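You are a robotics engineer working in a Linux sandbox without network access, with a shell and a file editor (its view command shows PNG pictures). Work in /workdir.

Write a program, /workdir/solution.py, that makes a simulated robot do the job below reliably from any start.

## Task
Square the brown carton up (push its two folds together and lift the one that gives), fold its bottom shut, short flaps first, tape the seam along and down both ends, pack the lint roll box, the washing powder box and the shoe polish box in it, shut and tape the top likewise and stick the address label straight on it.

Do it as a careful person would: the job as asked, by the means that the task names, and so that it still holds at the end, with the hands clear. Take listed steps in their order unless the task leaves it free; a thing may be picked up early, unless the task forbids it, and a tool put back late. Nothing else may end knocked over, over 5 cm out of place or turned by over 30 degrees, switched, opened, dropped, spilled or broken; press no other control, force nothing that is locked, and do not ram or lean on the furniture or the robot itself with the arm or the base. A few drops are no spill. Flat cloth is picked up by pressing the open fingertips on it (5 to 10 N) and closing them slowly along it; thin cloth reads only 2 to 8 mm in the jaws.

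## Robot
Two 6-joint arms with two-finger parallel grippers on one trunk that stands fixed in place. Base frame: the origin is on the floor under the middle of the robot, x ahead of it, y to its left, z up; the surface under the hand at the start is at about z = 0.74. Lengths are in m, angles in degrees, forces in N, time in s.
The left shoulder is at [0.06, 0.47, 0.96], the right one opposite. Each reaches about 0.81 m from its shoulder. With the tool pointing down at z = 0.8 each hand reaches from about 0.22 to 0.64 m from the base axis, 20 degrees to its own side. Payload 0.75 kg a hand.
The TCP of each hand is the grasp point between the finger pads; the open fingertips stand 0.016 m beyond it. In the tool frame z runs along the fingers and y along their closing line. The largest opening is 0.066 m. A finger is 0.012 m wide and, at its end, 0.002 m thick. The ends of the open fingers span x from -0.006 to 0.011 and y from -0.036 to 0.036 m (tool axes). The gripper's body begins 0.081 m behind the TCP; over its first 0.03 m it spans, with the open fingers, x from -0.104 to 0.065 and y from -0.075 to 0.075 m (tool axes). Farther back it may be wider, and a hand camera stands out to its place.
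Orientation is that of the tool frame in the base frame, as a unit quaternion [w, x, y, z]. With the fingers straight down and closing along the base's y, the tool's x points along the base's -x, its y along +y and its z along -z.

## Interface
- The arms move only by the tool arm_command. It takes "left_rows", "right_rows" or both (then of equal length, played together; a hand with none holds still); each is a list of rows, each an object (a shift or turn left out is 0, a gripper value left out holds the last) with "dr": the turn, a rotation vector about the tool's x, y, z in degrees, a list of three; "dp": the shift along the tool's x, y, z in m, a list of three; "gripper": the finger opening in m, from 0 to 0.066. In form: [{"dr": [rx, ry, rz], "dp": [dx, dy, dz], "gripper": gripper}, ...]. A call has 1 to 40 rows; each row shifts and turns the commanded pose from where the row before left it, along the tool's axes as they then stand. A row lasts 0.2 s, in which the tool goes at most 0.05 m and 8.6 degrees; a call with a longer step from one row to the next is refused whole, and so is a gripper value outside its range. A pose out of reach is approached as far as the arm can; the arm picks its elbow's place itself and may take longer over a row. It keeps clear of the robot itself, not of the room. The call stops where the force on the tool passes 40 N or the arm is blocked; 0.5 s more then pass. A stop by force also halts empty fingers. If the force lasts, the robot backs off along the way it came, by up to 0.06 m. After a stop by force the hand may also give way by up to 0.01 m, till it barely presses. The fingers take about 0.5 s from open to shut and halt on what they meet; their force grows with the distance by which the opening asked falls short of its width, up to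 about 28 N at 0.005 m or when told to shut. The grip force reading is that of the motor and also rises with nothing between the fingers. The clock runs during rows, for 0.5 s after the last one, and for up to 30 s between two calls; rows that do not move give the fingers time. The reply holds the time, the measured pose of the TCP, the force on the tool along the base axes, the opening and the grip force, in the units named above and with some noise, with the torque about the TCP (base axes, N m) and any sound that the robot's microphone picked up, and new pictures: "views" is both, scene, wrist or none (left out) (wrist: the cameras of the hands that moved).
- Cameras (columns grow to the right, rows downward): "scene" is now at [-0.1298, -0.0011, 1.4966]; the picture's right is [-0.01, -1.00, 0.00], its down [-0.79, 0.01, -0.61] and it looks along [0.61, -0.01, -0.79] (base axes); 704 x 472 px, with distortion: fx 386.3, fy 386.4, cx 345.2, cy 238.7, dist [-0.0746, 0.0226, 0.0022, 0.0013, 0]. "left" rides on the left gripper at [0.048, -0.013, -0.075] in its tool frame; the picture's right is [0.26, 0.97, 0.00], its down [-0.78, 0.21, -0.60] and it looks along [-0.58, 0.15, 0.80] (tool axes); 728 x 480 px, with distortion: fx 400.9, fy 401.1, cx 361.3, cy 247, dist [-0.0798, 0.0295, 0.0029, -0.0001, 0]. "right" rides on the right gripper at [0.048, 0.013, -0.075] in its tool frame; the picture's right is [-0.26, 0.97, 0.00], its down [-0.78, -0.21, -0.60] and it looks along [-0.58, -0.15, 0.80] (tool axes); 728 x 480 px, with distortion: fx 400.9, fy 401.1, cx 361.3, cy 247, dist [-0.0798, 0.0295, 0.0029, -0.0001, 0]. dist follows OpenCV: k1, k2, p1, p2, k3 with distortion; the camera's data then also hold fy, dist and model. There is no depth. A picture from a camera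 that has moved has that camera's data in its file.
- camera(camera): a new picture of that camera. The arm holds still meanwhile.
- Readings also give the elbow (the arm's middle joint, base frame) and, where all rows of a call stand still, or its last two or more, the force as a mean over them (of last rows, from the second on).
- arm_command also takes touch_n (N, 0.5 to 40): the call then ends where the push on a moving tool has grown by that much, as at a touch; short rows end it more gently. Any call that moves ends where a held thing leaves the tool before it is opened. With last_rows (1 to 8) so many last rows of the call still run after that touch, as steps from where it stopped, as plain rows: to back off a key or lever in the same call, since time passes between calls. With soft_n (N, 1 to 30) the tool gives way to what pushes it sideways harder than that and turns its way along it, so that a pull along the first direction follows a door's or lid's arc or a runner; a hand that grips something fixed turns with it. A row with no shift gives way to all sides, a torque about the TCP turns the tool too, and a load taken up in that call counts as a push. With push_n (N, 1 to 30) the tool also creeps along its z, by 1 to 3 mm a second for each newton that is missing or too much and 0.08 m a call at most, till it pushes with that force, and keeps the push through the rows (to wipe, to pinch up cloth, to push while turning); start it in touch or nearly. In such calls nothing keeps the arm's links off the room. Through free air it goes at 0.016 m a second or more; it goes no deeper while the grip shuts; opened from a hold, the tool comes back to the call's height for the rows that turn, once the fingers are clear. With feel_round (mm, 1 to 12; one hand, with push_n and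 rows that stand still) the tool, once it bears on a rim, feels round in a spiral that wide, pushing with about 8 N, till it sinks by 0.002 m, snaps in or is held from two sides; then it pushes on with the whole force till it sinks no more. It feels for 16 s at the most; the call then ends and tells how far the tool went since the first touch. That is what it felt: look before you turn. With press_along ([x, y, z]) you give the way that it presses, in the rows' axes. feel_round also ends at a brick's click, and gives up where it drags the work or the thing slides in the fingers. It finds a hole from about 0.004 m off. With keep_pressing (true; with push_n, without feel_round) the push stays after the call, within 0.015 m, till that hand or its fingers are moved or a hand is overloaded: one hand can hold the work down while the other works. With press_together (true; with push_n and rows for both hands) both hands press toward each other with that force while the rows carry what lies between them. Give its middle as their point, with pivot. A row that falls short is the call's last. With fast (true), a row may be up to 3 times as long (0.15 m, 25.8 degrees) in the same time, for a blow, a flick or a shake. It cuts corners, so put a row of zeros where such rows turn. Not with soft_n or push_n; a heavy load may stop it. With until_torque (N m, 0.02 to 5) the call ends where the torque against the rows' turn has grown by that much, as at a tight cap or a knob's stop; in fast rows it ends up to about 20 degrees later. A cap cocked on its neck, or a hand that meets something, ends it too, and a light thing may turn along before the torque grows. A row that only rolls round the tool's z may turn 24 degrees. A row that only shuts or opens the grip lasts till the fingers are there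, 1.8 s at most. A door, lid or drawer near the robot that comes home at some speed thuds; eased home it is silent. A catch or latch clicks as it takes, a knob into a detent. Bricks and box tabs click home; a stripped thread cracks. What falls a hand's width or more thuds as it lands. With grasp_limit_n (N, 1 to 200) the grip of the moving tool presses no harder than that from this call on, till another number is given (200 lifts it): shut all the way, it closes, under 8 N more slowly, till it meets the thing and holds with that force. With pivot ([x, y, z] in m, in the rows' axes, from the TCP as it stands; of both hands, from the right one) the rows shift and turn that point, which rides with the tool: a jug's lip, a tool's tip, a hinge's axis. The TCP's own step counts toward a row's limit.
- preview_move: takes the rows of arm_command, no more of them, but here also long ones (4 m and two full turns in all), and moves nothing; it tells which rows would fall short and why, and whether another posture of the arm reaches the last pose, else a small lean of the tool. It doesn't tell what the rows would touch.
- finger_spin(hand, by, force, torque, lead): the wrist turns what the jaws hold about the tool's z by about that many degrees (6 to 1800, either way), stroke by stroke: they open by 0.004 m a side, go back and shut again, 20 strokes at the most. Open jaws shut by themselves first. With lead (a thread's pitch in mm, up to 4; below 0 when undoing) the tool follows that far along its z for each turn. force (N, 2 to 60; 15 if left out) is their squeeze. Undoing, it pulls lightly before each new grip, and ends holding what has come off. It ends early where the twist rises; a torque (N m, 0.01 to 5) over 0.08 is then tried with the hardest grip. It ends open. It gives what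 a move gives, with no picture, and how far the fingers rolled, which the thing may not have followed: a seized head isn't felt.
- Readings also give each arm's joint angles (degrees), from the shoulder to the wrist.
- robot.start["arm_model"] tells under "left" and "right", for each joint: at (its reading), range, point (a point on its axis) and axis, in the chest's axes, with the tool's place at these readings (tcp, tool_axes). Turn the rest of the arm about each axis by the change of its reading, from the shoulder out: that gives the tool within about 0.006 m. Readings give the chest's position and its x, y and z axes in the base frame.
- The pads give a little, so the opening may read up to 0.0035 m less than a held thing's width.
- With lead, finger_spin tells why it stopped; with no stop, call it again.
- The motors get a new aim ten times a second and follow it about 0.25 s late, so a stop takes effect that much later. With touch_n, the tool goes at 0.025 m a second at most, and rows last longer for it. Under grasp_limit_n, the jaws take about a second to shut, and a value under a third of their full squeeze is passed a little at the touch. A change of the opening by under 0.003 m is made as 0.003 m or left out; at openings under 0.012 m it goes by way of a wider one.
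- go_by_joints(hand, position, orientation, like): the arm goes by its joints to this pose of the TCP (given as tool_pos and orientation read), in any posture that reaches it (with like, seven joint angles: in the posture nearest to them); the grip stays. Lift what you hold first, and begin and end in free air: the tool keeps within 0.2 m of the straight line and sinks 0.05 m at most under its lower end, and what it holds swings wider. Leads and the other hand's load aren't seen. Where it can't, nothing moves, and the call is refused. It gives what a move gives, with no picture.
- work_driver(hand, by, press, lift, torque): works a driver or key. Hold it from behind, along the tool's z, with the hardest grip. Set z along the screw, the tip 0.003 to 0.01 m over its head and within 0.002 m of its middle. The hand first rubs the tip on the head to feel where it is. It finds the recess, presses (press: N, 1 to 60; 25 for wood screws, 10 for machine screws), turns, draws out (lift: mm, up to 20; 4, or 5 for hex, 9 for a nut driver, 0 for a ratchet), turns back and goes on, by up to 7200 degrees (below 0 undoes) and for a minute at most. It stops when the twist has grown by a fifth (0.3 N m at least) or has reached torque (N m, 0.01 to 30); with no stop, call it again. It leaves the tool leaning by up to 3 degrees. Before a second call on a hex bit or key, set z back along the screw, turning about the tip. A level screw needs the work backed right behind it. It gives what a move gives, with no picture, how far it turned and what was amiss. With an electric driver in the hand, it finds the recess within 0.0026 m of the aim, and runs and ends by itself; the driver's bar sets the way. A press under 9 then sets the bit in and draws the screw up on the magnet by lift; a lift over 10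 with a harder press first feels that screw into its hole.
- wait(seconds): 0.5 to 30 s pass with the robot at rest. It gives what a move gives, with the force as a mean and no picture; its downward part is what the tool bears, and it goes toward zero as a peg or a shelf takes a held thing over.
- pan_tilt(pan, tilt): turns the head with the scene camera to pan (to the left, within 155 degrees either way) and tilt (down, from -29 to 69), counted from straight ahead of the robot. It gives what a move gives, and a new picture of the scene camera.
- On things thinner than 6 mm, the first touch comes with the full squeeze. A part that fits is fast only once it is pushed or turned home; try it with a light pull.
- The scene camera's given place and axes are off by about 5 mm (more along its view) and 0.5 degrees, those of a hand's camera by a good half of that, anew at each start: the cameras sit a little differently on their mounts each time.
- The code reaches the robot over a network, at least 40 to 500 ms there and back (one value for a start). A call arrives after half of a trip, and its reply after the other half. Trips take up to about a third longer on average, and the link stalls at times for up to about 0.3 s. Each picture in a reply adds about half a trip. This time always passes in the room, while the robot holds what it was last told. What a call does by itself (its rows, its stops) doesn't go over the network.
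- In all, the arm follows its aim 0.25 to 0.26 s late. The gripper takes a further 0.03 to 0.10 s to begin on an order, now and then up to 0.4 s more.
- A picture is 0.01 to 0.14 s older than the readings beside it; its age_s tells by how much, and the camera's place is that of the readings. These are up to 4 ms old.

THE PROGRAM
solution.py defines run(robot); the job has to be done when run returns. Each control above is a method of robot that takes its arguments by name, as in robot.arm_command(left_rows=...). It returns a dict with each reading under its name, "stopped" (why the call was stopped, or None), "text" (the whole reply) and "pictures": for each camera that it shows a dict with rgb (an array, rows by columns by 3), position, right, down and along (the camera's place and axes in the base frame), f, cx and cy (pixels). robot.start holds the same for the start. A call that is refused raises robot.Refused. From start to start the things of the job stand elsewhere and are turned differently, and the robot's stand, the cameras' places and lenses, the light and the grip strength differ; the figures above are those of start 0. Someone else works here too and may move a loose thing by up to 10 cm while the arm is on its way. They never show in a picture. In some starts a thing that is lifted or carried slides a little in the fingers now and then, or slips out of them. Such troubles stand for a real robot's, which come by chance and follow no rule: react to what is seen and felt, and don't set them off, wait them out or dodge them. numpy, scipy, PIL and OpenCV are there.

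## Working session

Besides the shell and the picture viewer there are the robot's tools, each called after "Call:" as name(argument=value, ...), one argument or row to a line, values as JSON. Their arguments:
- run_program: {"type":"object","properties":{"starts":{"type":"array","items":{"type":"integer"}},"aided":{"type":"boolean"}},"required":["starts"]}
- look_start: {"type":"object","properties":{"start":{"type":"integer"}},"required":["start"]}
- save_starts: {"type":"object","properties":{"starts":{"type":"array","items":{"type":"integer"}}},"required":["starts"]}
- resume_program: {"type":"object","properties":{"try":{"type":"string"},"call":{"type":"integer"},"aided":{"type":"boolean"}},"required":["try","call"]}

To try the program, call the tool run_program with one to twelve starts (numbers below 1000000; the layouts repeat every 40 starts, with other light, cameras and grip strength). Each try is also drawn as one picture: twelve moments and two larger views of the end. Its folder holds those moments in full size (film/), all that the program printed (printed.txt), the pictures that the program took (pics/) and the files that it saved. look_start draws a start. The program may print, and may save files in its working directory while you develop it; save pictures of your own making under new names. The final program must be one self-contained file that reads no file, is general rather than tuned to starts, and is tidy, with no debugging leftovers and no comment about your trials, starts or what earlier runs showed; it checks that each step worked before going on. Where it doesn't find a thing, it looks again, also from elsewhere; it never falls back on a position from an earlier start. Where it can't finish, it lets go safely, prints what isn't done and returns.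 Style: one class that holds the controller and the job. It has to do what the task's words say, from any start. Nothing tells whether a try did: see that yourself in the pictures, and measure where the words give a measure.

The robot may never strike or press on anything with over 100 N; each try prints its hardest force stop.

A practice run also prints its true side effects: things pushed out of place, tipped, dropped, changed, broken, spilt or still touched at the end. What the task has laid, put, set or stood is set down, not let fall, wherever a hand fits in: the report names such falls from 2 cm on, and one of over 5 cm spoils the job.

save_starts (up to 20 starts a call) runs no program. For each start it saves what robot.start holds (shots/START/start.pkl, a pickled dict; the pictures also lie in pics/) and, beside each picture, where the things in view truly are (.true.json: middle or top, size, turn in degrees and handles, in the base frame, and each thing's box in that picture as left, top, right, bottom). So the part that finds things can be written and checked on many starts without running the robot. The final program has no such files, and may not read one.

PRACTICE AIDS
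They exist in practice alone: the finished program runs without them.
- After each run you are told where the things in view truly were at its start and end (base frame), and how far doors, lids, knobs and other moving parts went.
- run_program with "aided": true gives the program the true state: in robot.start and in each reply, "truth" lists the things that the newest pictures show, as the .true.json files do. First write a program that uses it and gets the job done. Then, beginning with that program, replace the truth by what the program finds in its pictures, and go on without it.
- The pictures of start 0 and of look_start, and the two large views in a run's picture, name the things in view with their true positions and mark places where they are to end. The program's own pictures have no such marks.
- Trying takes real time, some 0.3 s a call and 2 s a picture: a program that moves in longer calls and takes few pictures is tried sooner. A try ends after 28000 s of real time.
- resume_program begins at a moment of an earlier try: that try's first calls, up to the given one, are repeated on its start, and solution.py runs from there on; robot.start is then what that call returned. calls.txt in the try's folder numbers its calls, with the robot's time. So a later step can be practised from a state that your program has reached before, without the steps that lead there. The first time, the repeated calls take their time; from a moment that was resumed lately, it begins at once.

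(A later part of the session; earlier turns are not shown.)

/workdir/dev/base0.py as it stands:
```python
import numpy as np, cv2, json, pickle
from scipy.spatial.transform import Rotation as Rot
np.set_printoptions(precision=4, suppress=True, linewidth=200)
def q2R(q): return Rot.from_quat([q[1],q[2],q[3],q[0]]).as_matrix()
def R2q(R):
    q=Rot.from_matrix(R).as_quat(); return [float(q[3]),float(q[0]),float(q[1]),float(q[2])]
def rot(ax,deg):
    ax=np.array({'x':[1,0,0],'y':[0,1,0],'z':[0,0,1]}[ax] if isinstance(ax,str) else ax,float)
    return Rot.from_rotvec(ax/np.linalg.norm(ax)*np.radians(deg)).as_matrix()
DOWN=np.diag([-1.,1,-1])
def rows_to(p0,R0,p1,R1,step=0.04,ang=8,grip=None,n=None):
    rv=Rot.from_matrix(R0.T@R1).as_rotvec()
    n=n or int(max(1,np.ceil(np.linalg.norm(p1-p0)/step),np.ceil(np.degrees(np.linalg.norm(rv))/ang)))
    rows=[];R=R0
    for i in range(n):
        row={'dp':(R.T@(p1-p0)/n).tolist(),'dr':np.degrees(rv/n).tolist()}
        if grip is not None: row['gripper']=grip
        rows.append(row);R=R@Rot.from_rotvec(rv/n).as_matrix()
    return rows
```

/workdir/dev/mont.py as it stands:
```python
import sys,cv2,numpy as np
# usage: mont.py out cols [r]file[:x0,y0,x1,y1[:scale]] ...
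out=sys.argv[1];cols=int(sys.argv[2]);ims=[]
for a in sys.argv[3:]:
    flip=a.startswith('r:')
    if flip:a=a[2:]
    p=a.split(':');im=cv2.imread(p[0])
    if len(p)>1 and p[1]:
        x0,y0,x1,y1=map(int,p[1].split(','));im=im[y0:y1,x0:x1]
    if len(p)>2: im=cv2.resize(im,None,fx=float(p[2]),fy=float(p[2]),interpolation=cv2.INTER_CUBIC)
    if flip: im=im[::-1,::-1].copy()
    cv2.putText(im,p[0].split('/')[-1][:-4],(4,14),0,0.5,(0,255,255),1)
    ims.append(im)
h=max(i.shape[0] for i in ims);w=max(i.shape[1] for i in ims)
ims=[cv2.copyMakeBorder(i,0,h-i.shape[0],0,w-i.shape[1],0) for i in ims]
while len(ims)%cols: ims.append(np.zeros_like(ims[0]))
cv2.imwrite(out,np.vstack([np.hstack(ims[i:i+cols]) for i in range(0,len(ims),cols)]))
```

View /workdir/tmp/m.png

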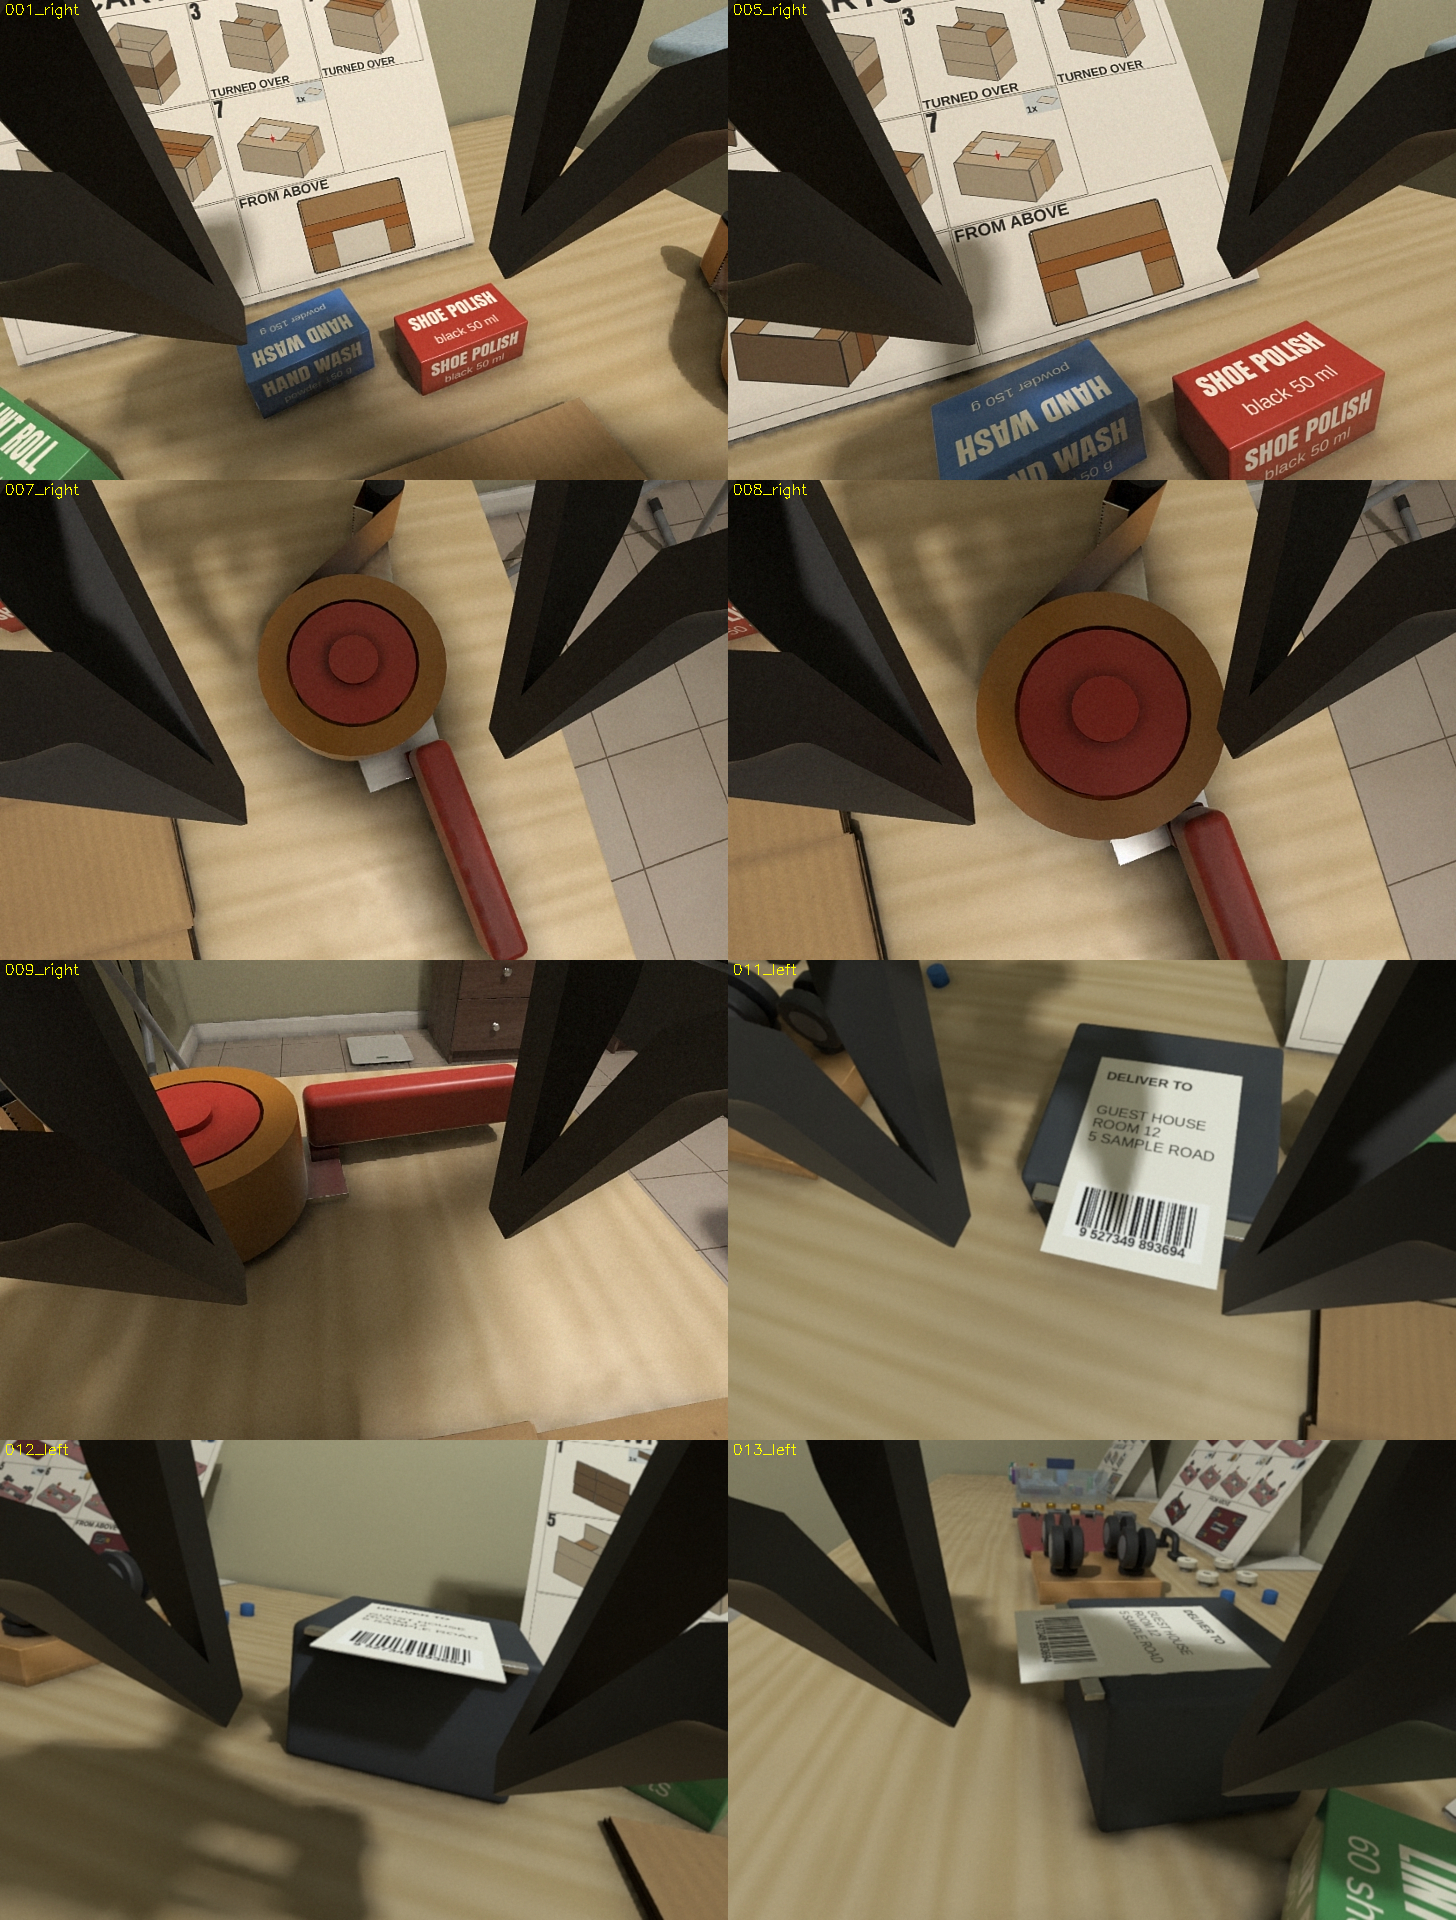

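```bash
cd /workdir && cat > dev/kin.py <<'EOF'
import numpy as np
from scipy.spatial.transform import Rotation as Rot
def unit(v):
    v=np.asarray(v,float); return v/np.linalg.norm(v)
def rot(ax,deg):
    ax={'x':[1,0,0],'y':[0,1,0],'z':[0,0,1]}[ax] if isinstance(ax,str) else ax
    return Rot.from_rotvec(unit(ax)*np.radians(deg)).as_matrix()
SG={'left':-1,'right':1}
LIM=np.array([[-175,175],[-104,70],[2,178],[-175,175],[-105,126],[-175,175]],float)
UP=np.hypot(0.06,0.3); OFF=np.degrees(np.arctan2(0.06,0.3)); FORE=0.3; HAND=0.1998
def fk(h,q):
    s=SG[h]; S=np.array([0.06,-s*0.47,0.96])
    R=rot('z',s*q[0])@rot('y',q[1]); E=S+R@[0.06,0,0.3]
    R=R@rot('y',q[2]); W=E+R@[0,0,FORE]
    R=R@rot('z',s*q[3])@rot('y',q[4])@rot('z',s*q[5])
    return W+R[:,2]*HAND,R,E,W
def ik(h,p,R):
    s=SG[h]; S=np.array([0.06,-s*0.47,0.96])
    W=np.asarray(p)-R[:,2]*HAND-S
    d=np.linalg.norm(W); 
    if d>UP+FORE-1e-4: return []
    yaw=np.degrees(np.arctan2(W[1],W[0])); r=np.hypot(W[0],W[1])
    a=np.degrees(np.arccos((UP**2+d*d-FORE**2)/(2*UP*d))); b=np.degrees(np.arccos((FORE**2+d*d-UP**2)/(2*FORE*d)))
    th=np.degrees(np.arctan2(r,W[2]))
    q1=th-a-OFF; q2=th+b-q1
    M=(rot('z',yaw)@rot('y',q1+q2)).T@R
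    out=[]
    for k in (1,-1):
        q4=k*np.degrees(np.arccos(np.clip(M[2,2],-1,1)))
        q3=np.degrees(np.arctan2(k*M[1,2],k*M[0,2])); q5=np.degrees(np.arctan2(k*M[2,1],-k*M[2,0]))
        out.append(np.array([s*yaw,q1,q2,s*q3,q4,s*q5]))
    return out
def margin(q): return float(np.min(np.minimum(q-LIM[:,0],LIM[:,1]-q)))
def frame(z,x=None,y=None):
    z=unit(z)
    if x is not None:
        x=unit(np.asarray(x,float)-z*np.dot(x,z)); y=np.cross(z,x)
    else:
        y=unit(np.asarray(y,float)-z*np.dot(y,z)); x=np.cross(y,z)
    return np.c_[x,y,z]
if __name__=='__main__':
    np.set_printoptions(precision=4,suppress=True)
    for h,q,p,o in [('right',[33.4,22.3,105.6,-11.5,56.8,119.9],[0.4054,-0.2827,0.834],[0.07,0.639,0.764,-0.059]),('left',[45.6,20.4,119.3,-59.9,28.0,97.6],[0.4208,0.2181,0.8263],[0.295,-0.006,0.955,0.0]),('left',[50.37,7.67,80.38,.07,92.91,50.12],[0.3123,0.1653,1.0598],[-0.005,0.002,1.0,0.006])]:
        P,R,E,W=fk(h,q); print(P-p,Rot.from_matrix(R).as_quat()[[3,0,1,2]],o,ik(h,P,R))
EOF
python3 dev/kin.py
cat dev/base0.py > solution.py; sed '/^if __name__/,$d' dev/kin.py >> solution.py; cat >> solution.py <<'EOF'
CAM={'right':(np.array([0.048,0.013,-0.075]),np.array([-0.58,-0.15,0.80])),'left':(np.array([0.048,-0.013,-0.075]),np.array([-0.58,0.15,0.80]))}
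def run(robot):
    st={'r':robot.start}
    def pose(h): return np.array(st['r'][h+'_tool_pos']),q2R(st['r'][h+'_orientation'])
    def go(h,p,R,views='wrist',grip=None):
        p0,R0=pose(h)
        r=robot.arm_command(**{h+'_rows':rows_to(p0,R0,np.array(p),R,grip=grip)},views=views)
        st['r']=r
        print(h,p,np.array(r[h+'_tool_pos']),r[h+'_joint angles'],r['stopped'],[l for l in r['text'].split('\n') if 'reach' in l]); return r
    def look(h,t,d,R,**k):
        c,a=CAM[h]; p=np.array(t)-R@(unit(a)*d)-R@c
        return go(h,p,R,**k)
    go('left',[0.35,0.40,1.05],DOWN,views='none')
    look('right',[0.78,-0.08,0.89],0.40,rot('y',-25)@DOWN)
    look('right',[0.78,0.0,0.92],0.25,rot('y',-25)@DOWN)
    look('right',[0.78,-0.1,0.92],0.25,rot('y',-25)@DOWN)
    H=[0.56,-0.40,0.77]
    look('right',H,0.22,rot('y',30)@DOWN)
    look('right',H,0.17,rot('y',33)@DOWN)
    look('right',H,0.17,rot('y',10)@DOWN)
    look('right',H,0.18,rot('z',-60)@rot('y',0)@DOWN)
    look('right',H,0.18,rot('z',-90)@rot('y',-10)@DOWN)
    look('right',H,0.25,rot('z',0)@rot('y',20)@DOWN,views='none')
    look('right',H,0.18,rot('z',60)@rot('y',0)@DOWN)
    look('right',H,0.18,rot('z',90)@rot('y',-20)@DOWN)
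    look('right',H,0.18,rot('z',130)@rot('y',-10)@DOWN)
    look('right',[0.44,-0.41,0.77],0.3,rot('z',90)@rot('y',30)@DOWN)
    look('right',[0.40,-0.41,0.77],0.22,rot('z',90)@rot('y',-25)@DOWN)
EOF
```

```text
[0.     0.0005 0.    ] [ 0.0699  0.6387  0.764  -0.0585] [0.07, 0.639, 0.764, -0.059] [array([ 33.4,  22.3, 105.6, -11.5,  56.8, 119.9]), array([ 33.4,  22.3, 105.6, 168.5, -56.8, -60.1])]
[ 0.0002 -0.0007  0.0002] [ 0.2952 -0.0063  0.9554  0.0004] [0.295, -0.006, 0.955, 0.0] [array([ 45.6,  20.4, 119.3, -59.9,  28. ,  97.6]), array([ 45.6,  20.4, 119.3, 120.1, -28. , -82.4])]
[ 0.0001 -0.0004 -0.0001] [-0.0058  0.0022  1.      0.0061] [-0.005, 0.002, 1.0, 0.006] [array([50.37,  7.67, 80.38,  0.07, 92.91, 50.12]), array([  50.37,    7.67,   80.38, -179.93,  -92.91, -129.88])]
```

Call:
run_program(
  starts=[0],
  aided=true,
)

```text
start 0: the program ran to its end; ended at 28 s after 15 calls; force stops 0; side effects: none; picture: runs/004_start0/film.png
truly, at the start (base frame, m): brown carton middle [0.405, 0.005, 0.742], turned -90.0 degrees; lint roll box middle [0.595, 0.079, 0.763], turned 138.0 degrees; brown carton inside top [0.36, 0.005, 0.818], turned -90.0 degrees; washing powder box middle [0.629, -0.098, 0.76], turned 10.0 degrees; shoe polish box middle [0.6, -0.205, 0.758], turned -177.0 degrees; address label middle [0.55, 0.22, 0.815], turned -90.0 degrees; brown carton back bottom flap middle [0.316, -0.145, 0.751], turned to 0.0 degrees (shut 90.0, open 0.0); brown carton back wall middle [0.405, -0.145, 0.751], turned to 178.0 degrees (shut 90.0, open 0.0); brown carton left bottom flap middle [0.32, 0.04, 0.748], turned to 0.0 degrees (shut 90.0, open 0.0); brown carton front bottom flap middle [0.316, 0.005, 0.742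], turned to 0.0 degrees (shut 90.0, open 0.0); brown carton back top flap middle [0.494, -0.145, 0.751], turned to 0.0 degrees (shut 90.0, open 0.0); brown carton left wall middle [0.405, 0.04, 0.748], turned to 2.0 degrees (shut 90.0, open 0.0); brown carton left top flap middle [0.49, 0.04, 0.748], turned to 0.0 degrees (shut 90.0, open 0.0); brown carton front top flap middle [0.494, 0.005, 0.742], turned to 0.0 degrees (shut 90.0, open 0.0); label feeder middle [0.576, 0.22, 0.777], turned -90.0 degrees; red tape gun middle [0.444, -0.403, 0.769], turned 5.0 degrees
truly, at the end (base frame, m): brown carton middle [0.405, 0.005, 0.742], turned -90.0 degrees; lint roll box middle [0.595, 0.079, 0.763], turned 138.0 degrees; brown carton inside top [0.36, 0.005, 0.818], turned -90.0 degrees; washing powder box middle [0.629, -0.098, 0.76], turned 10.0 degrees; shoe polish box middle [0.6, -0.205, 0.758], turned -177.0 degrees; address label middle [0.55, 0.22, 0.815], turned -90.0 degrees; red tape gun middle [0.444, -0.403, 0.769], turned 5.0 degrees; twin castor middle [0.555, 0.482, 0.784], turned -90.0 degrees; brown carton right wall middle [0.405, -0.18, 0.744], turned to 2.0 degrees (shut 90.0, open 0.0); brown carton right bottom flap middle [0.32, -0.18, 0.744], turned to -0.0 degrees (shut 90.0, open 0.0); twin castor middle [0.555, 0.558, 0.784], turned -90.0 degrees; brown carton right top flap middle [0.49, -0.18, 0.744], turned to -0.0 degrees (shut 90.0, open 0.0); brown carton back wall middle [0.405, -0.145, 0.751], turned to 178.0 degrees (shut 90.0, open 0.0); twin castor middle [0.635, 0.482, 0.784], turned -90.0 degrees; brown carton back bottom flap middle [0.316, -0.145, 0.751], turned to 0.0 degrees (shut 90.0, open 0.0); label feeder middle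 [0.576, 0.22, 0.777], turned -90.0 degrees
truly, parts that move: brown carton back bottom flap turns from 90 (shut) to 0 (open) degrees: 0 at the start, 0 to 0 on the way, 0 at the end; brown carton back wall turns from 90 (shut) to 0 (open) degrees: 178 at the start, 178 to 178 on the way, 178 at the end; brown carton left bottom flap turns from 90 (shut) to 0 (open) degrees: 0 at the start, 0 to 0 on the way, 0 at the end; brown carton front bottom flap turns from 90 (shut) to 0 (open) degrees: 0 at the start, 0 to 0 on the way, 0 at the end; brown carton back top flap turns from 90 (shut) to 0 (open) degrees: 0 at the start, 0 to 0 on the way, 0 at the end; brown carton left wall turns from 90 (shut) to 0 (open) degrees: 2 at the start, 2 to 2 on the way, 2 at the end; brown carton left top flap turns from 90 (shut) to 0 (open) degrees: 0 at the start, 0 to 0 on the way, 0 at the end; brown carton front top flap turns from 90 (shut) to 0 (open) degrees: 0 at the start, 0 to 0 on the way, 0 at the end
left [0.35, 0.4, 1.05] [0.3497 0.3992 1.0482] [13.5, -11.0, 0.0, 104.4, 0.3, 87.3, 13.7] None []
right [ 0.5095 -0.033   1.0344] [ 0.478  -0.0489  1.0372] [50.4, 52.0, 0.0, 13.2, -16.0, 100.7, 45.3] None ['right hand out of reach, approached as far as the arm can: row 6 (row 6: the arm is stretched; short by 0.035 m and 4.0 degrees)']
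right [0.6391 0.0245 0.9924] [ 0.4781 -0.0489  1.0368] [50.4, 52.4, 0.0, 12.4, -16.0, 101.1, 45.1] None ['right hand out of reach, approached as far as the arm can: row 1 (row 1: the arm is stretched; short by 0.035 m and 1.0 degrees)']
right [ 0.6391 -0.0755  0.9924] [ 0.482  -0.0518  1.0363] [50.0, 52.7, 0.0, 12.0, -16.0, 101.1, 44.8] None ['right hand out of reach, approached as far as the arm can: row 1 (row 1: the arm is stretched; short by 0.03 m and 1.0 degrees)']
right [ 0.5416 -0.38    0.8974] [ 0.5396 -0.3775  0.8933] [8.8, 57.7, 0.0, 32.8, 6.0, 118.6, 10.4] None []
right [ 0.5508 -0.3875  0.8488] [ 0.5534 -0.3794  0.8585] [8.6, 67.6, 0.0, 20.0, 5.4, 121.9, 9.9] None ['right hand out of reach, approached as far as the arm can: row 2 (row 2: joint 2, 5 at its end (1 is at the shoulder); short by 0.016 m and 1.0 degrees)']
right [ 0.5207 -0.3875  0.8389] [ 0.5161 -0.3927  0.8377] [8.9, 38.9, 0.0, 75.5, 1.8, 78.7, 8.3] None []
right [ 0.5439 -0.3441  0.8391] [ 0.5399 -0.345   0.8361] [14.6, 36.5, 0.0, 79.1, -0.1, 64.7, 74.3] None []
right [ 0.574  -0.3324  0.8282] [ 0.5759 -0.3318  0.8399] [18.6, 45.1, 0.0, 62.9, -9.9, 74.2, 111.2] None []
right [ 0.5116 -0.3755  0.9208] [ 0.5106 -0.3733  0.9129] [10.5, 39.4, 0.0, 61.2, 3.7, 100.2, 11.0] None []
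right [ 0.5196 -0.4419  0.8391] [ 0.5222 -0.4433  0.8388] [3.3, 30.6, 0.0, 89.2, 0.0, 60.7, -56.7] None []
right [ 0.546  -0.4767  0.8156] [ 0.5442 -0.4763  0.8244] [-8.8, 36.6, 0.0, 84.1, 22.5, 62.8, -110.1] None []
right [ 0.5927 -0.4608  0.8282] [ 0.5941 -0.4599  0.8277] [-1.9, 50.4, 0.0, 55.4, 8.1, 81.3, -133.3] None []
right [ 0.408  -0.4366  0.9761] [ 0.4124 -0.4371  0.9715] [20.7, 7.0, 0.0, 103.8, -28.3, 81.7, -63.0] None []
right [ 0.38   -0.5249  0.828 ] [ 0.3771 -0.5253  0.8339] [-23.6, 15.4, 0.0, 121.2, 27.3, 56.2, -131.6] None []
```

```bash
cd /workdir && P=runs/004_start0/pics; ls $P | grep png | tr '\n' ' '; python3 dev/mont.py tmp/m.png 2 $(ls $P/*_right.png | tail -10 | sed 's/^/r:/');  python3 dev/mont.py tmp/m2.png 1 r:$P/002_right.png:150,0,600,480:2
```

```text
000_left.png 000_right.png 000_scene.png 002_right.png 003_right.png 004_right.png 006_right.png 007_right.png 008_right.png 010_right.png 011_right.png 014_right.png 015_right.png 016_right.png 018_right.png 019_right.png 
```

View /workdir/tmp/m.png

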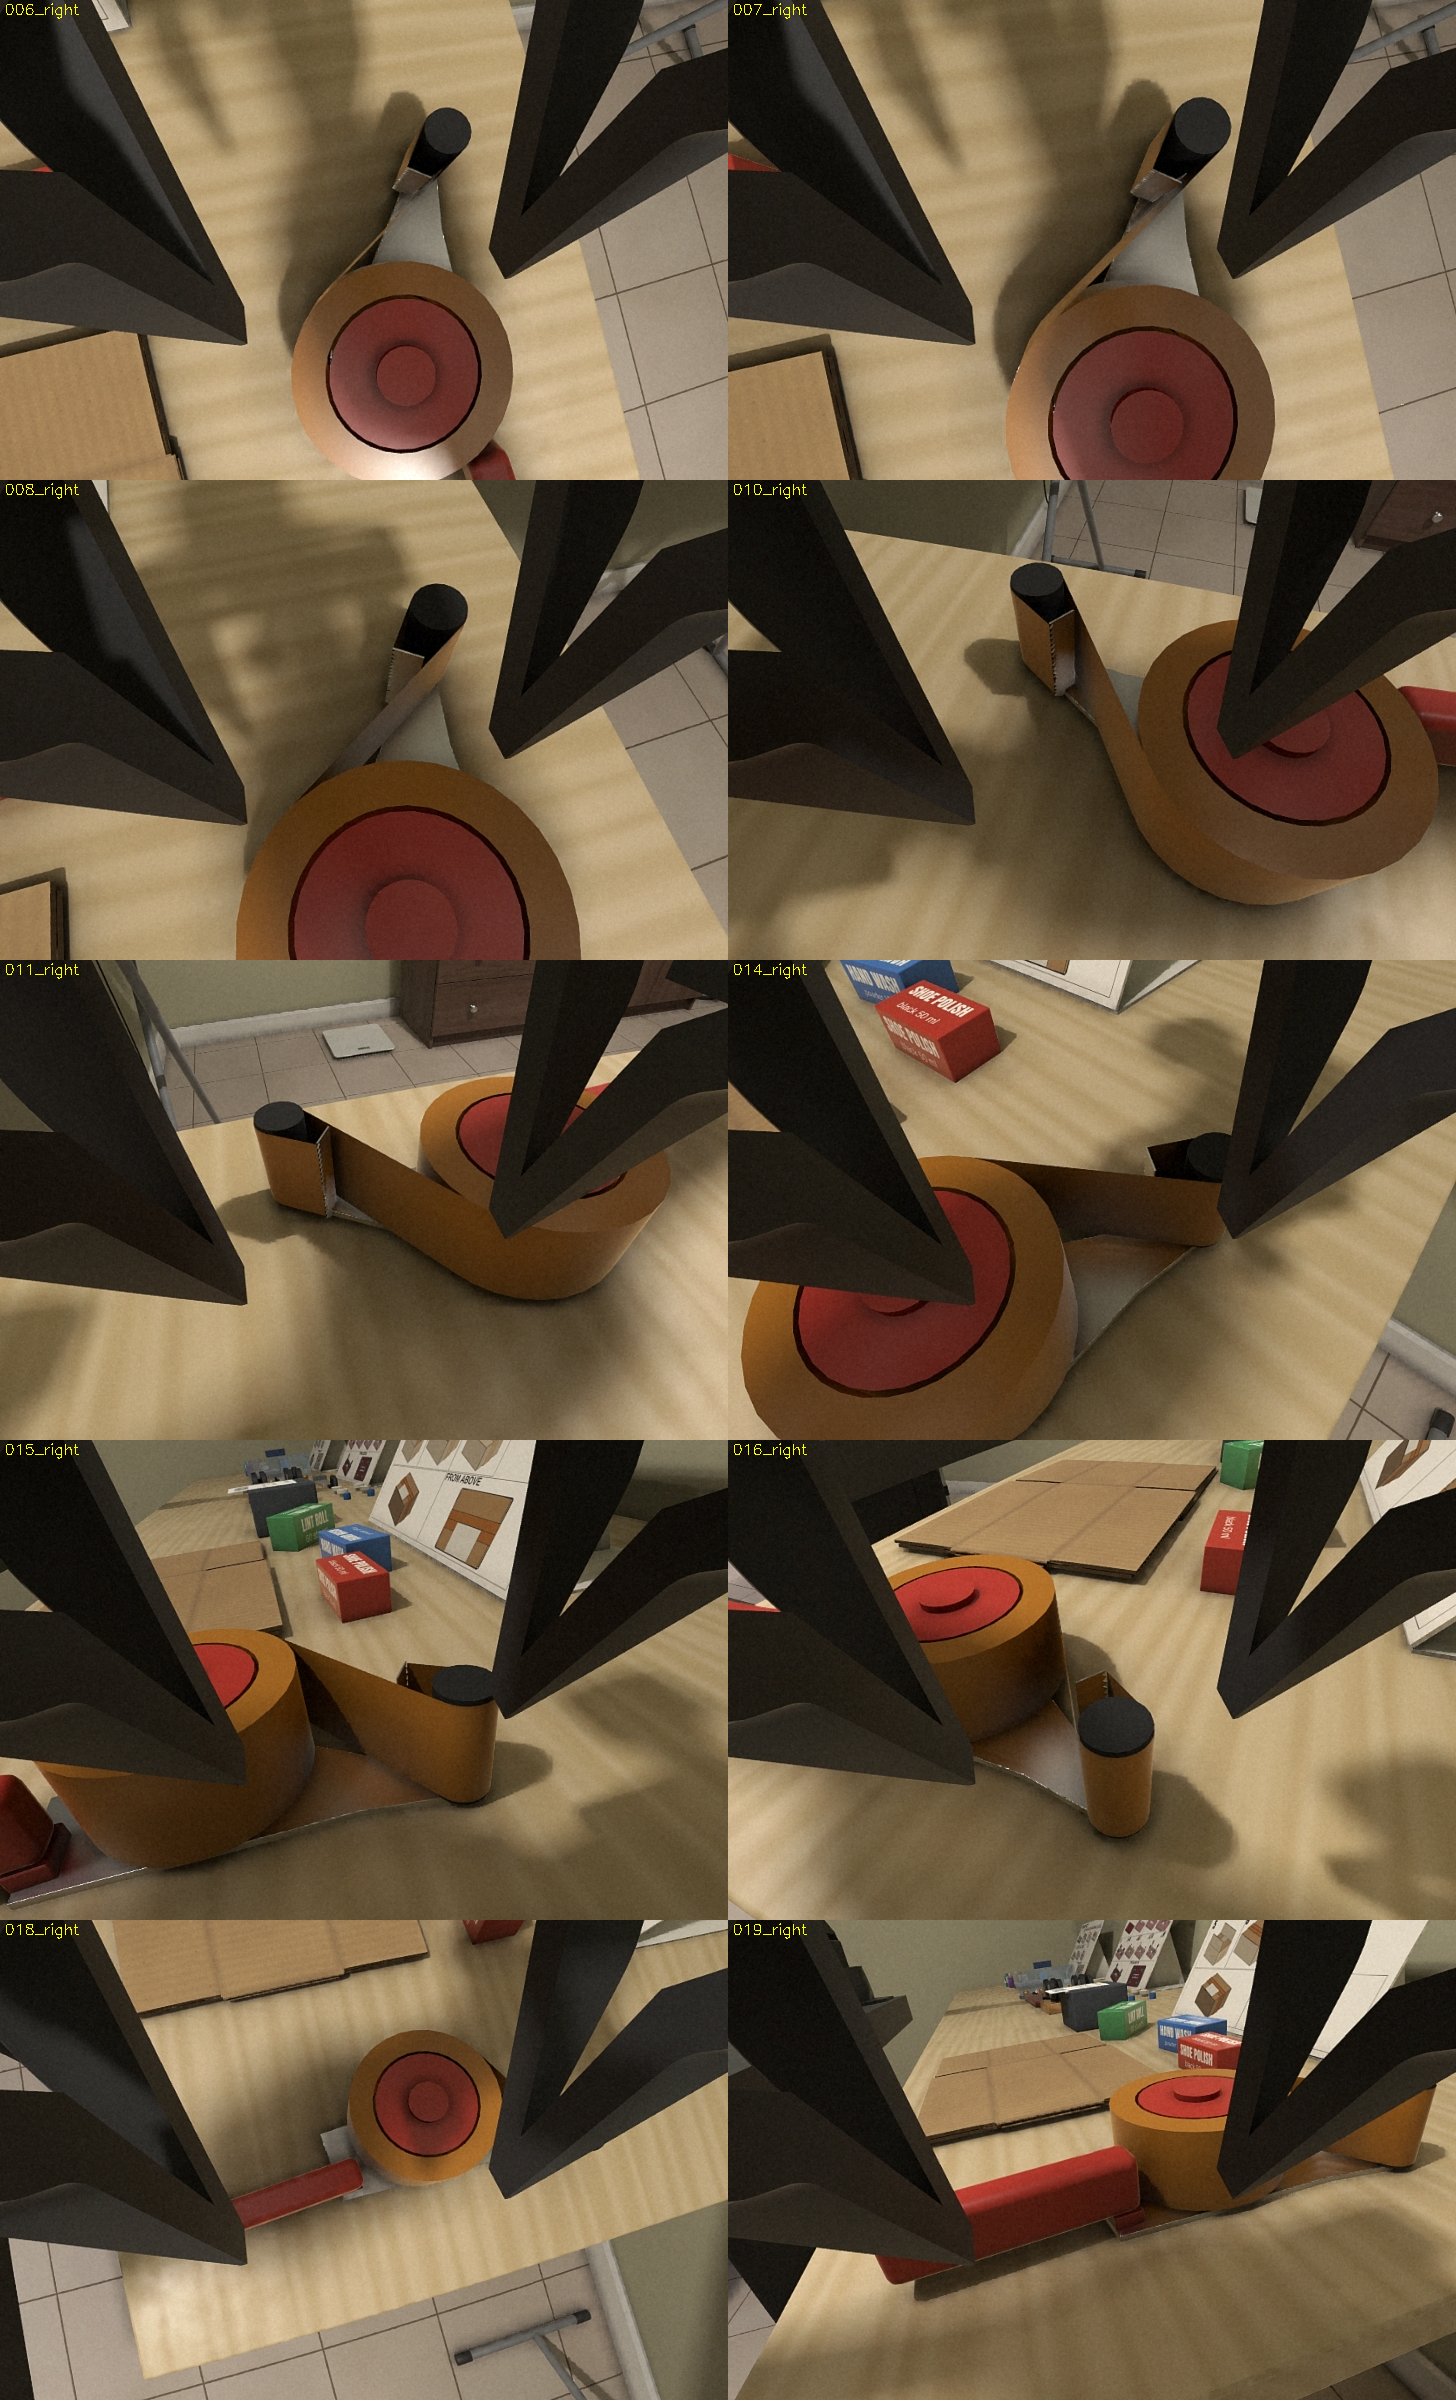

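View /workdir/tmp/m2.png

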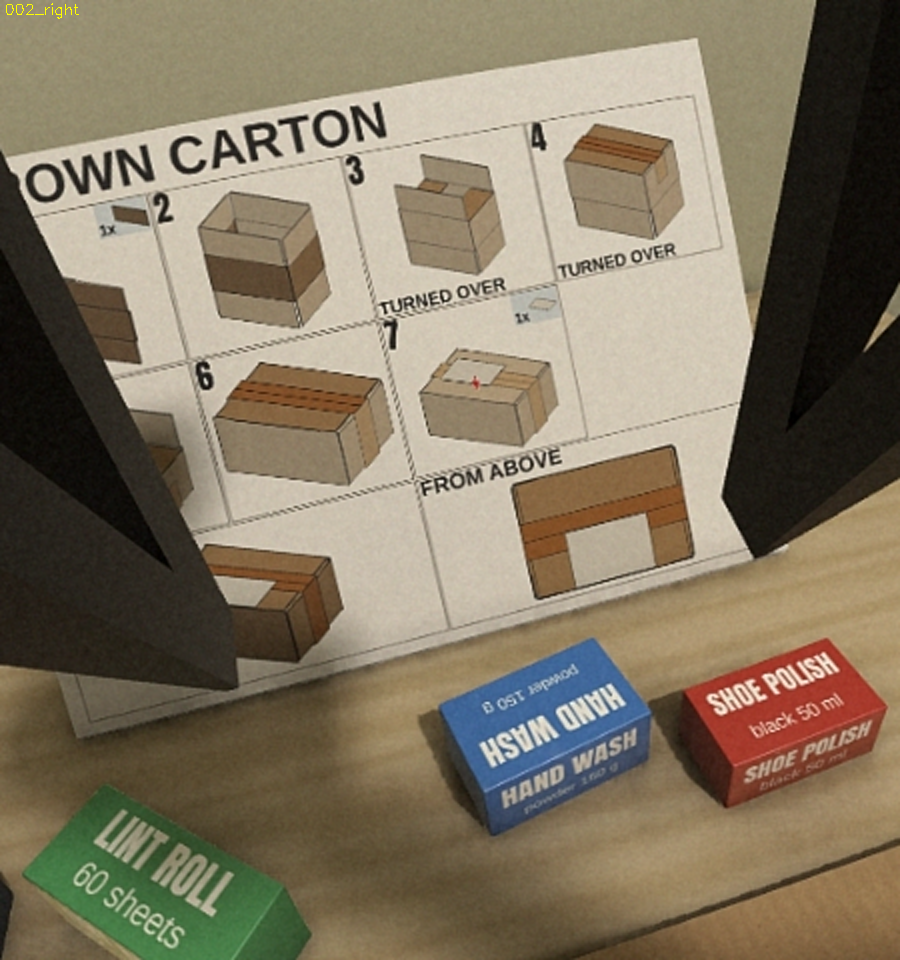

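```bash
cd /workdir && cat > dev/cam.py <<'EOF'
import numpy as np, cv2, json
def loadcam(f):
    c=json.load(open(f)); return {k:(np.array(v) if isinstance(v,list) else v) for k,v in c.items()}
def camR(c):
    R=np.c_[c['right'],c['down'],c['along']]; u,_,vt=np.linalg.svd(R); return u@vt
def K(c): return np.array([[c['f'],0,c['cx']],[0,c['fy'],c['cy']],[0,0,1.]])
def proj(c,P,R=None,t=None):
    R=camR(c) if R is None else R; t=c['position'] if t is None else t
    X=(np.atleast_2d(P)-t)@R
    x=X[:,0]/X[:,2];y=X[:,1]/X[:,2];k1,k2,p1,p2,k3=c['dist'];r2=x*x+y*y;g=1+k1*r2+k2*r2*r2
    return np.c_[c['f']*(x*g+2*p1*x*y+p2*(r2+2*x*x))+c['cx'],c['fy']*(y*g+p1*(r2+2*y*y)+2*p2*x*y)+c['cy']]
def rays(c,uv,R=None):
    R=camR(c) if R is None else R
    n=cv2.undistortPoints(np.asarray(uv,float).reshape(-1,1,2),K(c),np.asarray(c['dist'],float)).reshape(-1,2)
    return np.c_[n,np.ones(len(n))]@R.T
def onplane(c,uv,z,R=None,t=None):
    d=rays(c,uv,R); t=c['position'] if t is None else t
    return t+d*((z-t[2])/d[:,2])[:,None]
EOF
cat > tmp/err.py <<'EOF'
import sys;sys.path.insert(0,'/workdir/dev')
from cam import *;from kin import *
import itertools
np.set_printoptions(precision=1,suppress=True)
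for s in range(0,16):
  for cam in ('scene','left','right'):
    c=loadcam(f'shots/{s}/pics/000_{cam}.json');T=json.load(open(f'shots/{s}/pics/000_{cam}.true.json'))['things']
    out=[]
    for t in T:
        if t['name'].endswith('box') and 'box' in t:
            P=np.array(list(itertools.product([-.5,.5],repeat=3)))*t['size']@rot('z',t['yaw']).T+t['centre']
            uv=proj(c,P);b=np.r_[uv.min(0),uv.max(0)]
            out.append(np.array(t['box'])-b)
    print(s,cam,*out)
EOF
python3 tmp/err.py
```

```text
0 scene [ 6.   1.3  5.1 -0.3] [ 4.7 -0.   5.9 -0.9] [ 5.6 -0.3  5.2 -1.1]
0 left [  0.5   3.7 -10.7   3.4]
0 right [ 5.8 19.5  6.8 20.2] [ 6.2 21.   6.5 21.4]
1 scene [2.6 3.2 2.3 2.9] [2.8 3.9 2.3 3.5] [3.6 9.3 3.  2.6]
1 left [43.6 66.5 -2.3  6.3]
1 right [-21.7  44.2 -66.5  17.8] [-18.1  20.  -22.   17.7] [-18.7  19.3 -18.9  19.4]
2 scene [ 1.8 -2.9  1.8 -3.2] [ 1.9 -2.8  0.9 -3.3] [ 1.3 -2.6  0.5 -4.6]
2 left [  5.8 -11.2   2.9 -10.8] [ 58.4   0.9 -16.4 -51.7]
2 right [ 21.8  14.2 -56.5 -42.7] [4.3 9.9 3.4 6.2]
3 scene [0.7 2.6 0.2 0.8] [0.8 1.6 0.2 1.5] [ 0.5  1.8 -0.7  0.8]
3 left [ 23.7 -35.6 -10.  -29.2]
3 right [ 18.5 -10.6  -4.7 -53.2] [  8.6  -8.4 -10.1  -6.1] [ 6.3 -9.   6.3 -9.9]
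4 scene [ 2.   1.2  2.8 -0.4] [ 1.6 -0.1  1.6 -1.2] [ 0.6 -1.1  0.9 -1.8]
4 left [ 9.  22.9  1.1 15.5] [ 37.2  94.  -74.1  -8.1]
4 right [ -9.7  13.8 -12.6  -2.1] [-6.9 12.  -7.5 10.2]
5 scene [-2.9  1.8 -2.7  1.2] [-2.4  0.9 -2.2  0.7] [-1.4  1.4 -1.5 -0.3]
5 left [ 2.8  9.3 -2.5  5.8]
5 right [  36.8  -10.5  -43.4 -100.8] [ -0.5 -13.4   0.3 -13.4]
6 scene [0.7 1.  1.2 0.5] [0.3 1.2 0.9 0.2] [0.9 1.1 1.1 1.1]
6 left [ 15.4 -16.2  13.6 -18.3] [ 22.9  20.1  16.4 -19.9]
6 right
7 scene [5.8 1.5 4.8 0.5] [5.3 1.4 4.2 0.8] [5.2 2.6 3.9 0.9]
7 left
7 right [11.6  2.4 12.3  1.5] [14.9  8.3 11.7  4.7]
8 scene [-0.   3.5 -0.5  1.7] [-0.3  2.  -0.   1.1] [0.6 1.7 0.9 1.1]
8 left [19.1  8.9 15.6  7.4] [109.3  55.9  20.1  -9.9]
8 right
9 scene [0.3 5.7 0.4 5.3] [0.  4.3 0.5 4.4] [ 0.1  4.5 -0.3  3.6]
9 left [29.   2.8 11.2 -8.5] [ 38.3  -8.5 -23.6 -99.7] [126.3   2.2  12.4 -38.3]
9 right [ -9.1   7.  -22.8   0.2] [-4.3 17.6 -8.5 15.2]
10 scene [-3.1  1.1 -3.3  0.8] [-3.5  0.8 -3.4  1.1] [-2.4  0.8 -3.   0.7]
10 left [ 15.4 -13.5  10.1 -15.1] [ 61.7  -4.7  -1.9 -89.8]
10 right [ 34.5 -23.7  25.9 -76.9] [16.3 -9.7 19.  -9.5] [ 16.8 -14.1  19.1 -12.8]
11 scene [-2.   2.1 -2.   2. ] [-1.3  2.1 -1.5  1.5] [-2.3  3.5 -3.6  1.4]
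11 left [71.8 38.6 22.1  7.1] [19.8  1.6 15.4 -0.7]
11 right [ 30.    4.3 -51.6 -42.8] [ 24.8 -22.4  24.8 -22.5]
12 scene [-1.5  1.3 -1.9 -0.2] [-0.9  0.7 -7.9 -0.3] [-1.1 -0.6 -2.2 -1.4]
12 left [13.8 11.7  8.6 -9.5] [198.6  78.5  14.5  -6.6]
12 right [-4.4  9.7 -8.6  8.4] [ 0.2  0.2 -2.3  1.1]
13 scene [ 0.  -2.7  0.3 -2.2] [ 0.2 -2.3  0.1 -2.6] [ 1.3 -0.8  1.3 -2.1]
13 left [16.9  4.2 14.2 -1.6] [19.9  9.5 13.8  6.6]
13 right [ 57.3   0.4 -62.3 -73.5] [ 6.5 12.9  4.4 11.6]
14 scene [3.5 4.1 3.4 3.4] [3.4 4.  3.2 2.8] [2.8 2.7 2.6 2. ]
14 left [-0.3 -1.7  0.2 -2.1]
14 right [-16.8  30.1 -33.7  22.7] [-15.9  23.4 -17.3  23.5] [-16.2  22.3 -16.3  23.2]
15 scene [1.8 4.3 0.5 4. ] [1.8 3.8 1.8 3.8] [1.8 3.4 1.  4.1]
15 left [29.  17.  25.  13.1] [125.3  77.5  25.7  14.7]
15 right [31.5 12.   1.4  9.6] [36.7 16.9 38.1 20.7]
```

```bash
cd /workdir && cat dev/base0.py > solution.py; sed '/^if __name__/,$d' dev/kin.py >> solution.py; cat >> solution.py <<'EOF'
import os,time
def run(robot):
    print(os.getcwd(),os.listdir('.'), os.path.exists('/workdir/dev'))
    st={'r':robot.start}
    def pose(h): return np.array(st['r'][h+'_tool_pos']),q2R(st['r'][h+'_orientation'])
    def show(r,h='right'):
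        st['r']=r
        print(r['time'],r[h+'_tool_pos'],r[h+'_orientation'],r[h+'_force'],r[h+'_width'],r['stopped'],[l for l in r['text'].split('\n') if ':' not in l or 'reach' in l]); return r
    def go(h,p,R,views='none',grip=None,**k):
        p0,R0=pose(h)
        return show(robot.arm_command(**{h+'_rows':rows_to(p0,R0,np.array(p),R,grip=grip)},views=views,**k),h)
    print(robot.preview_move(right_rows=[{'dp':[0,0,0.001]}]))
    for i in range(8):
        r=show(robot.arm_command(right_rows=[{'dp':[0,0,0.001]}]))
    print([k for k in r], r.get('truth') and len(r['truth']))
    print(robot.preview_move(right_rows=[{'dp':[0,0,0.5]}]))
    go('right',[0.27,-0.32,0.80],DOWN,grip=0.0)
    show(robot.arm_command(right_rows=[{}]*3))
    r=show(robot.arm_command(right_rows=[{'dp':[0,0,0.005]}]*14,touch_n=4));print(r['text'])
    for i in range(3):
        show(robot.arm_command(right_rows=[{}]*3))
    for i in range(8):
        show(robot.arm_command(right_rows=[{'dp':[0,0,0.003]},{},{}]))
    r=show(robot.arm_command(right_rows=[{}]*3,views='both'))
    for i in range(12):
        show(robot.arm_command(right_rows=[{'dp':[0,0,-0.003]},{},{}]))
    r=show(robot.arm_command(right_rows=[{}]*10,push_n=4));print(r['text'])
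    r=show(robot.arm_command(right_rows=[{}]*10,push_n=4));print(r['text'])
    show(robot.arm_command(right_rows=[{}]*3))
    show(robot.arm_command(right_rows=[{'dp':[0,0,-0.03]},{},{}]))
EOF
```

```text
(no output)
```

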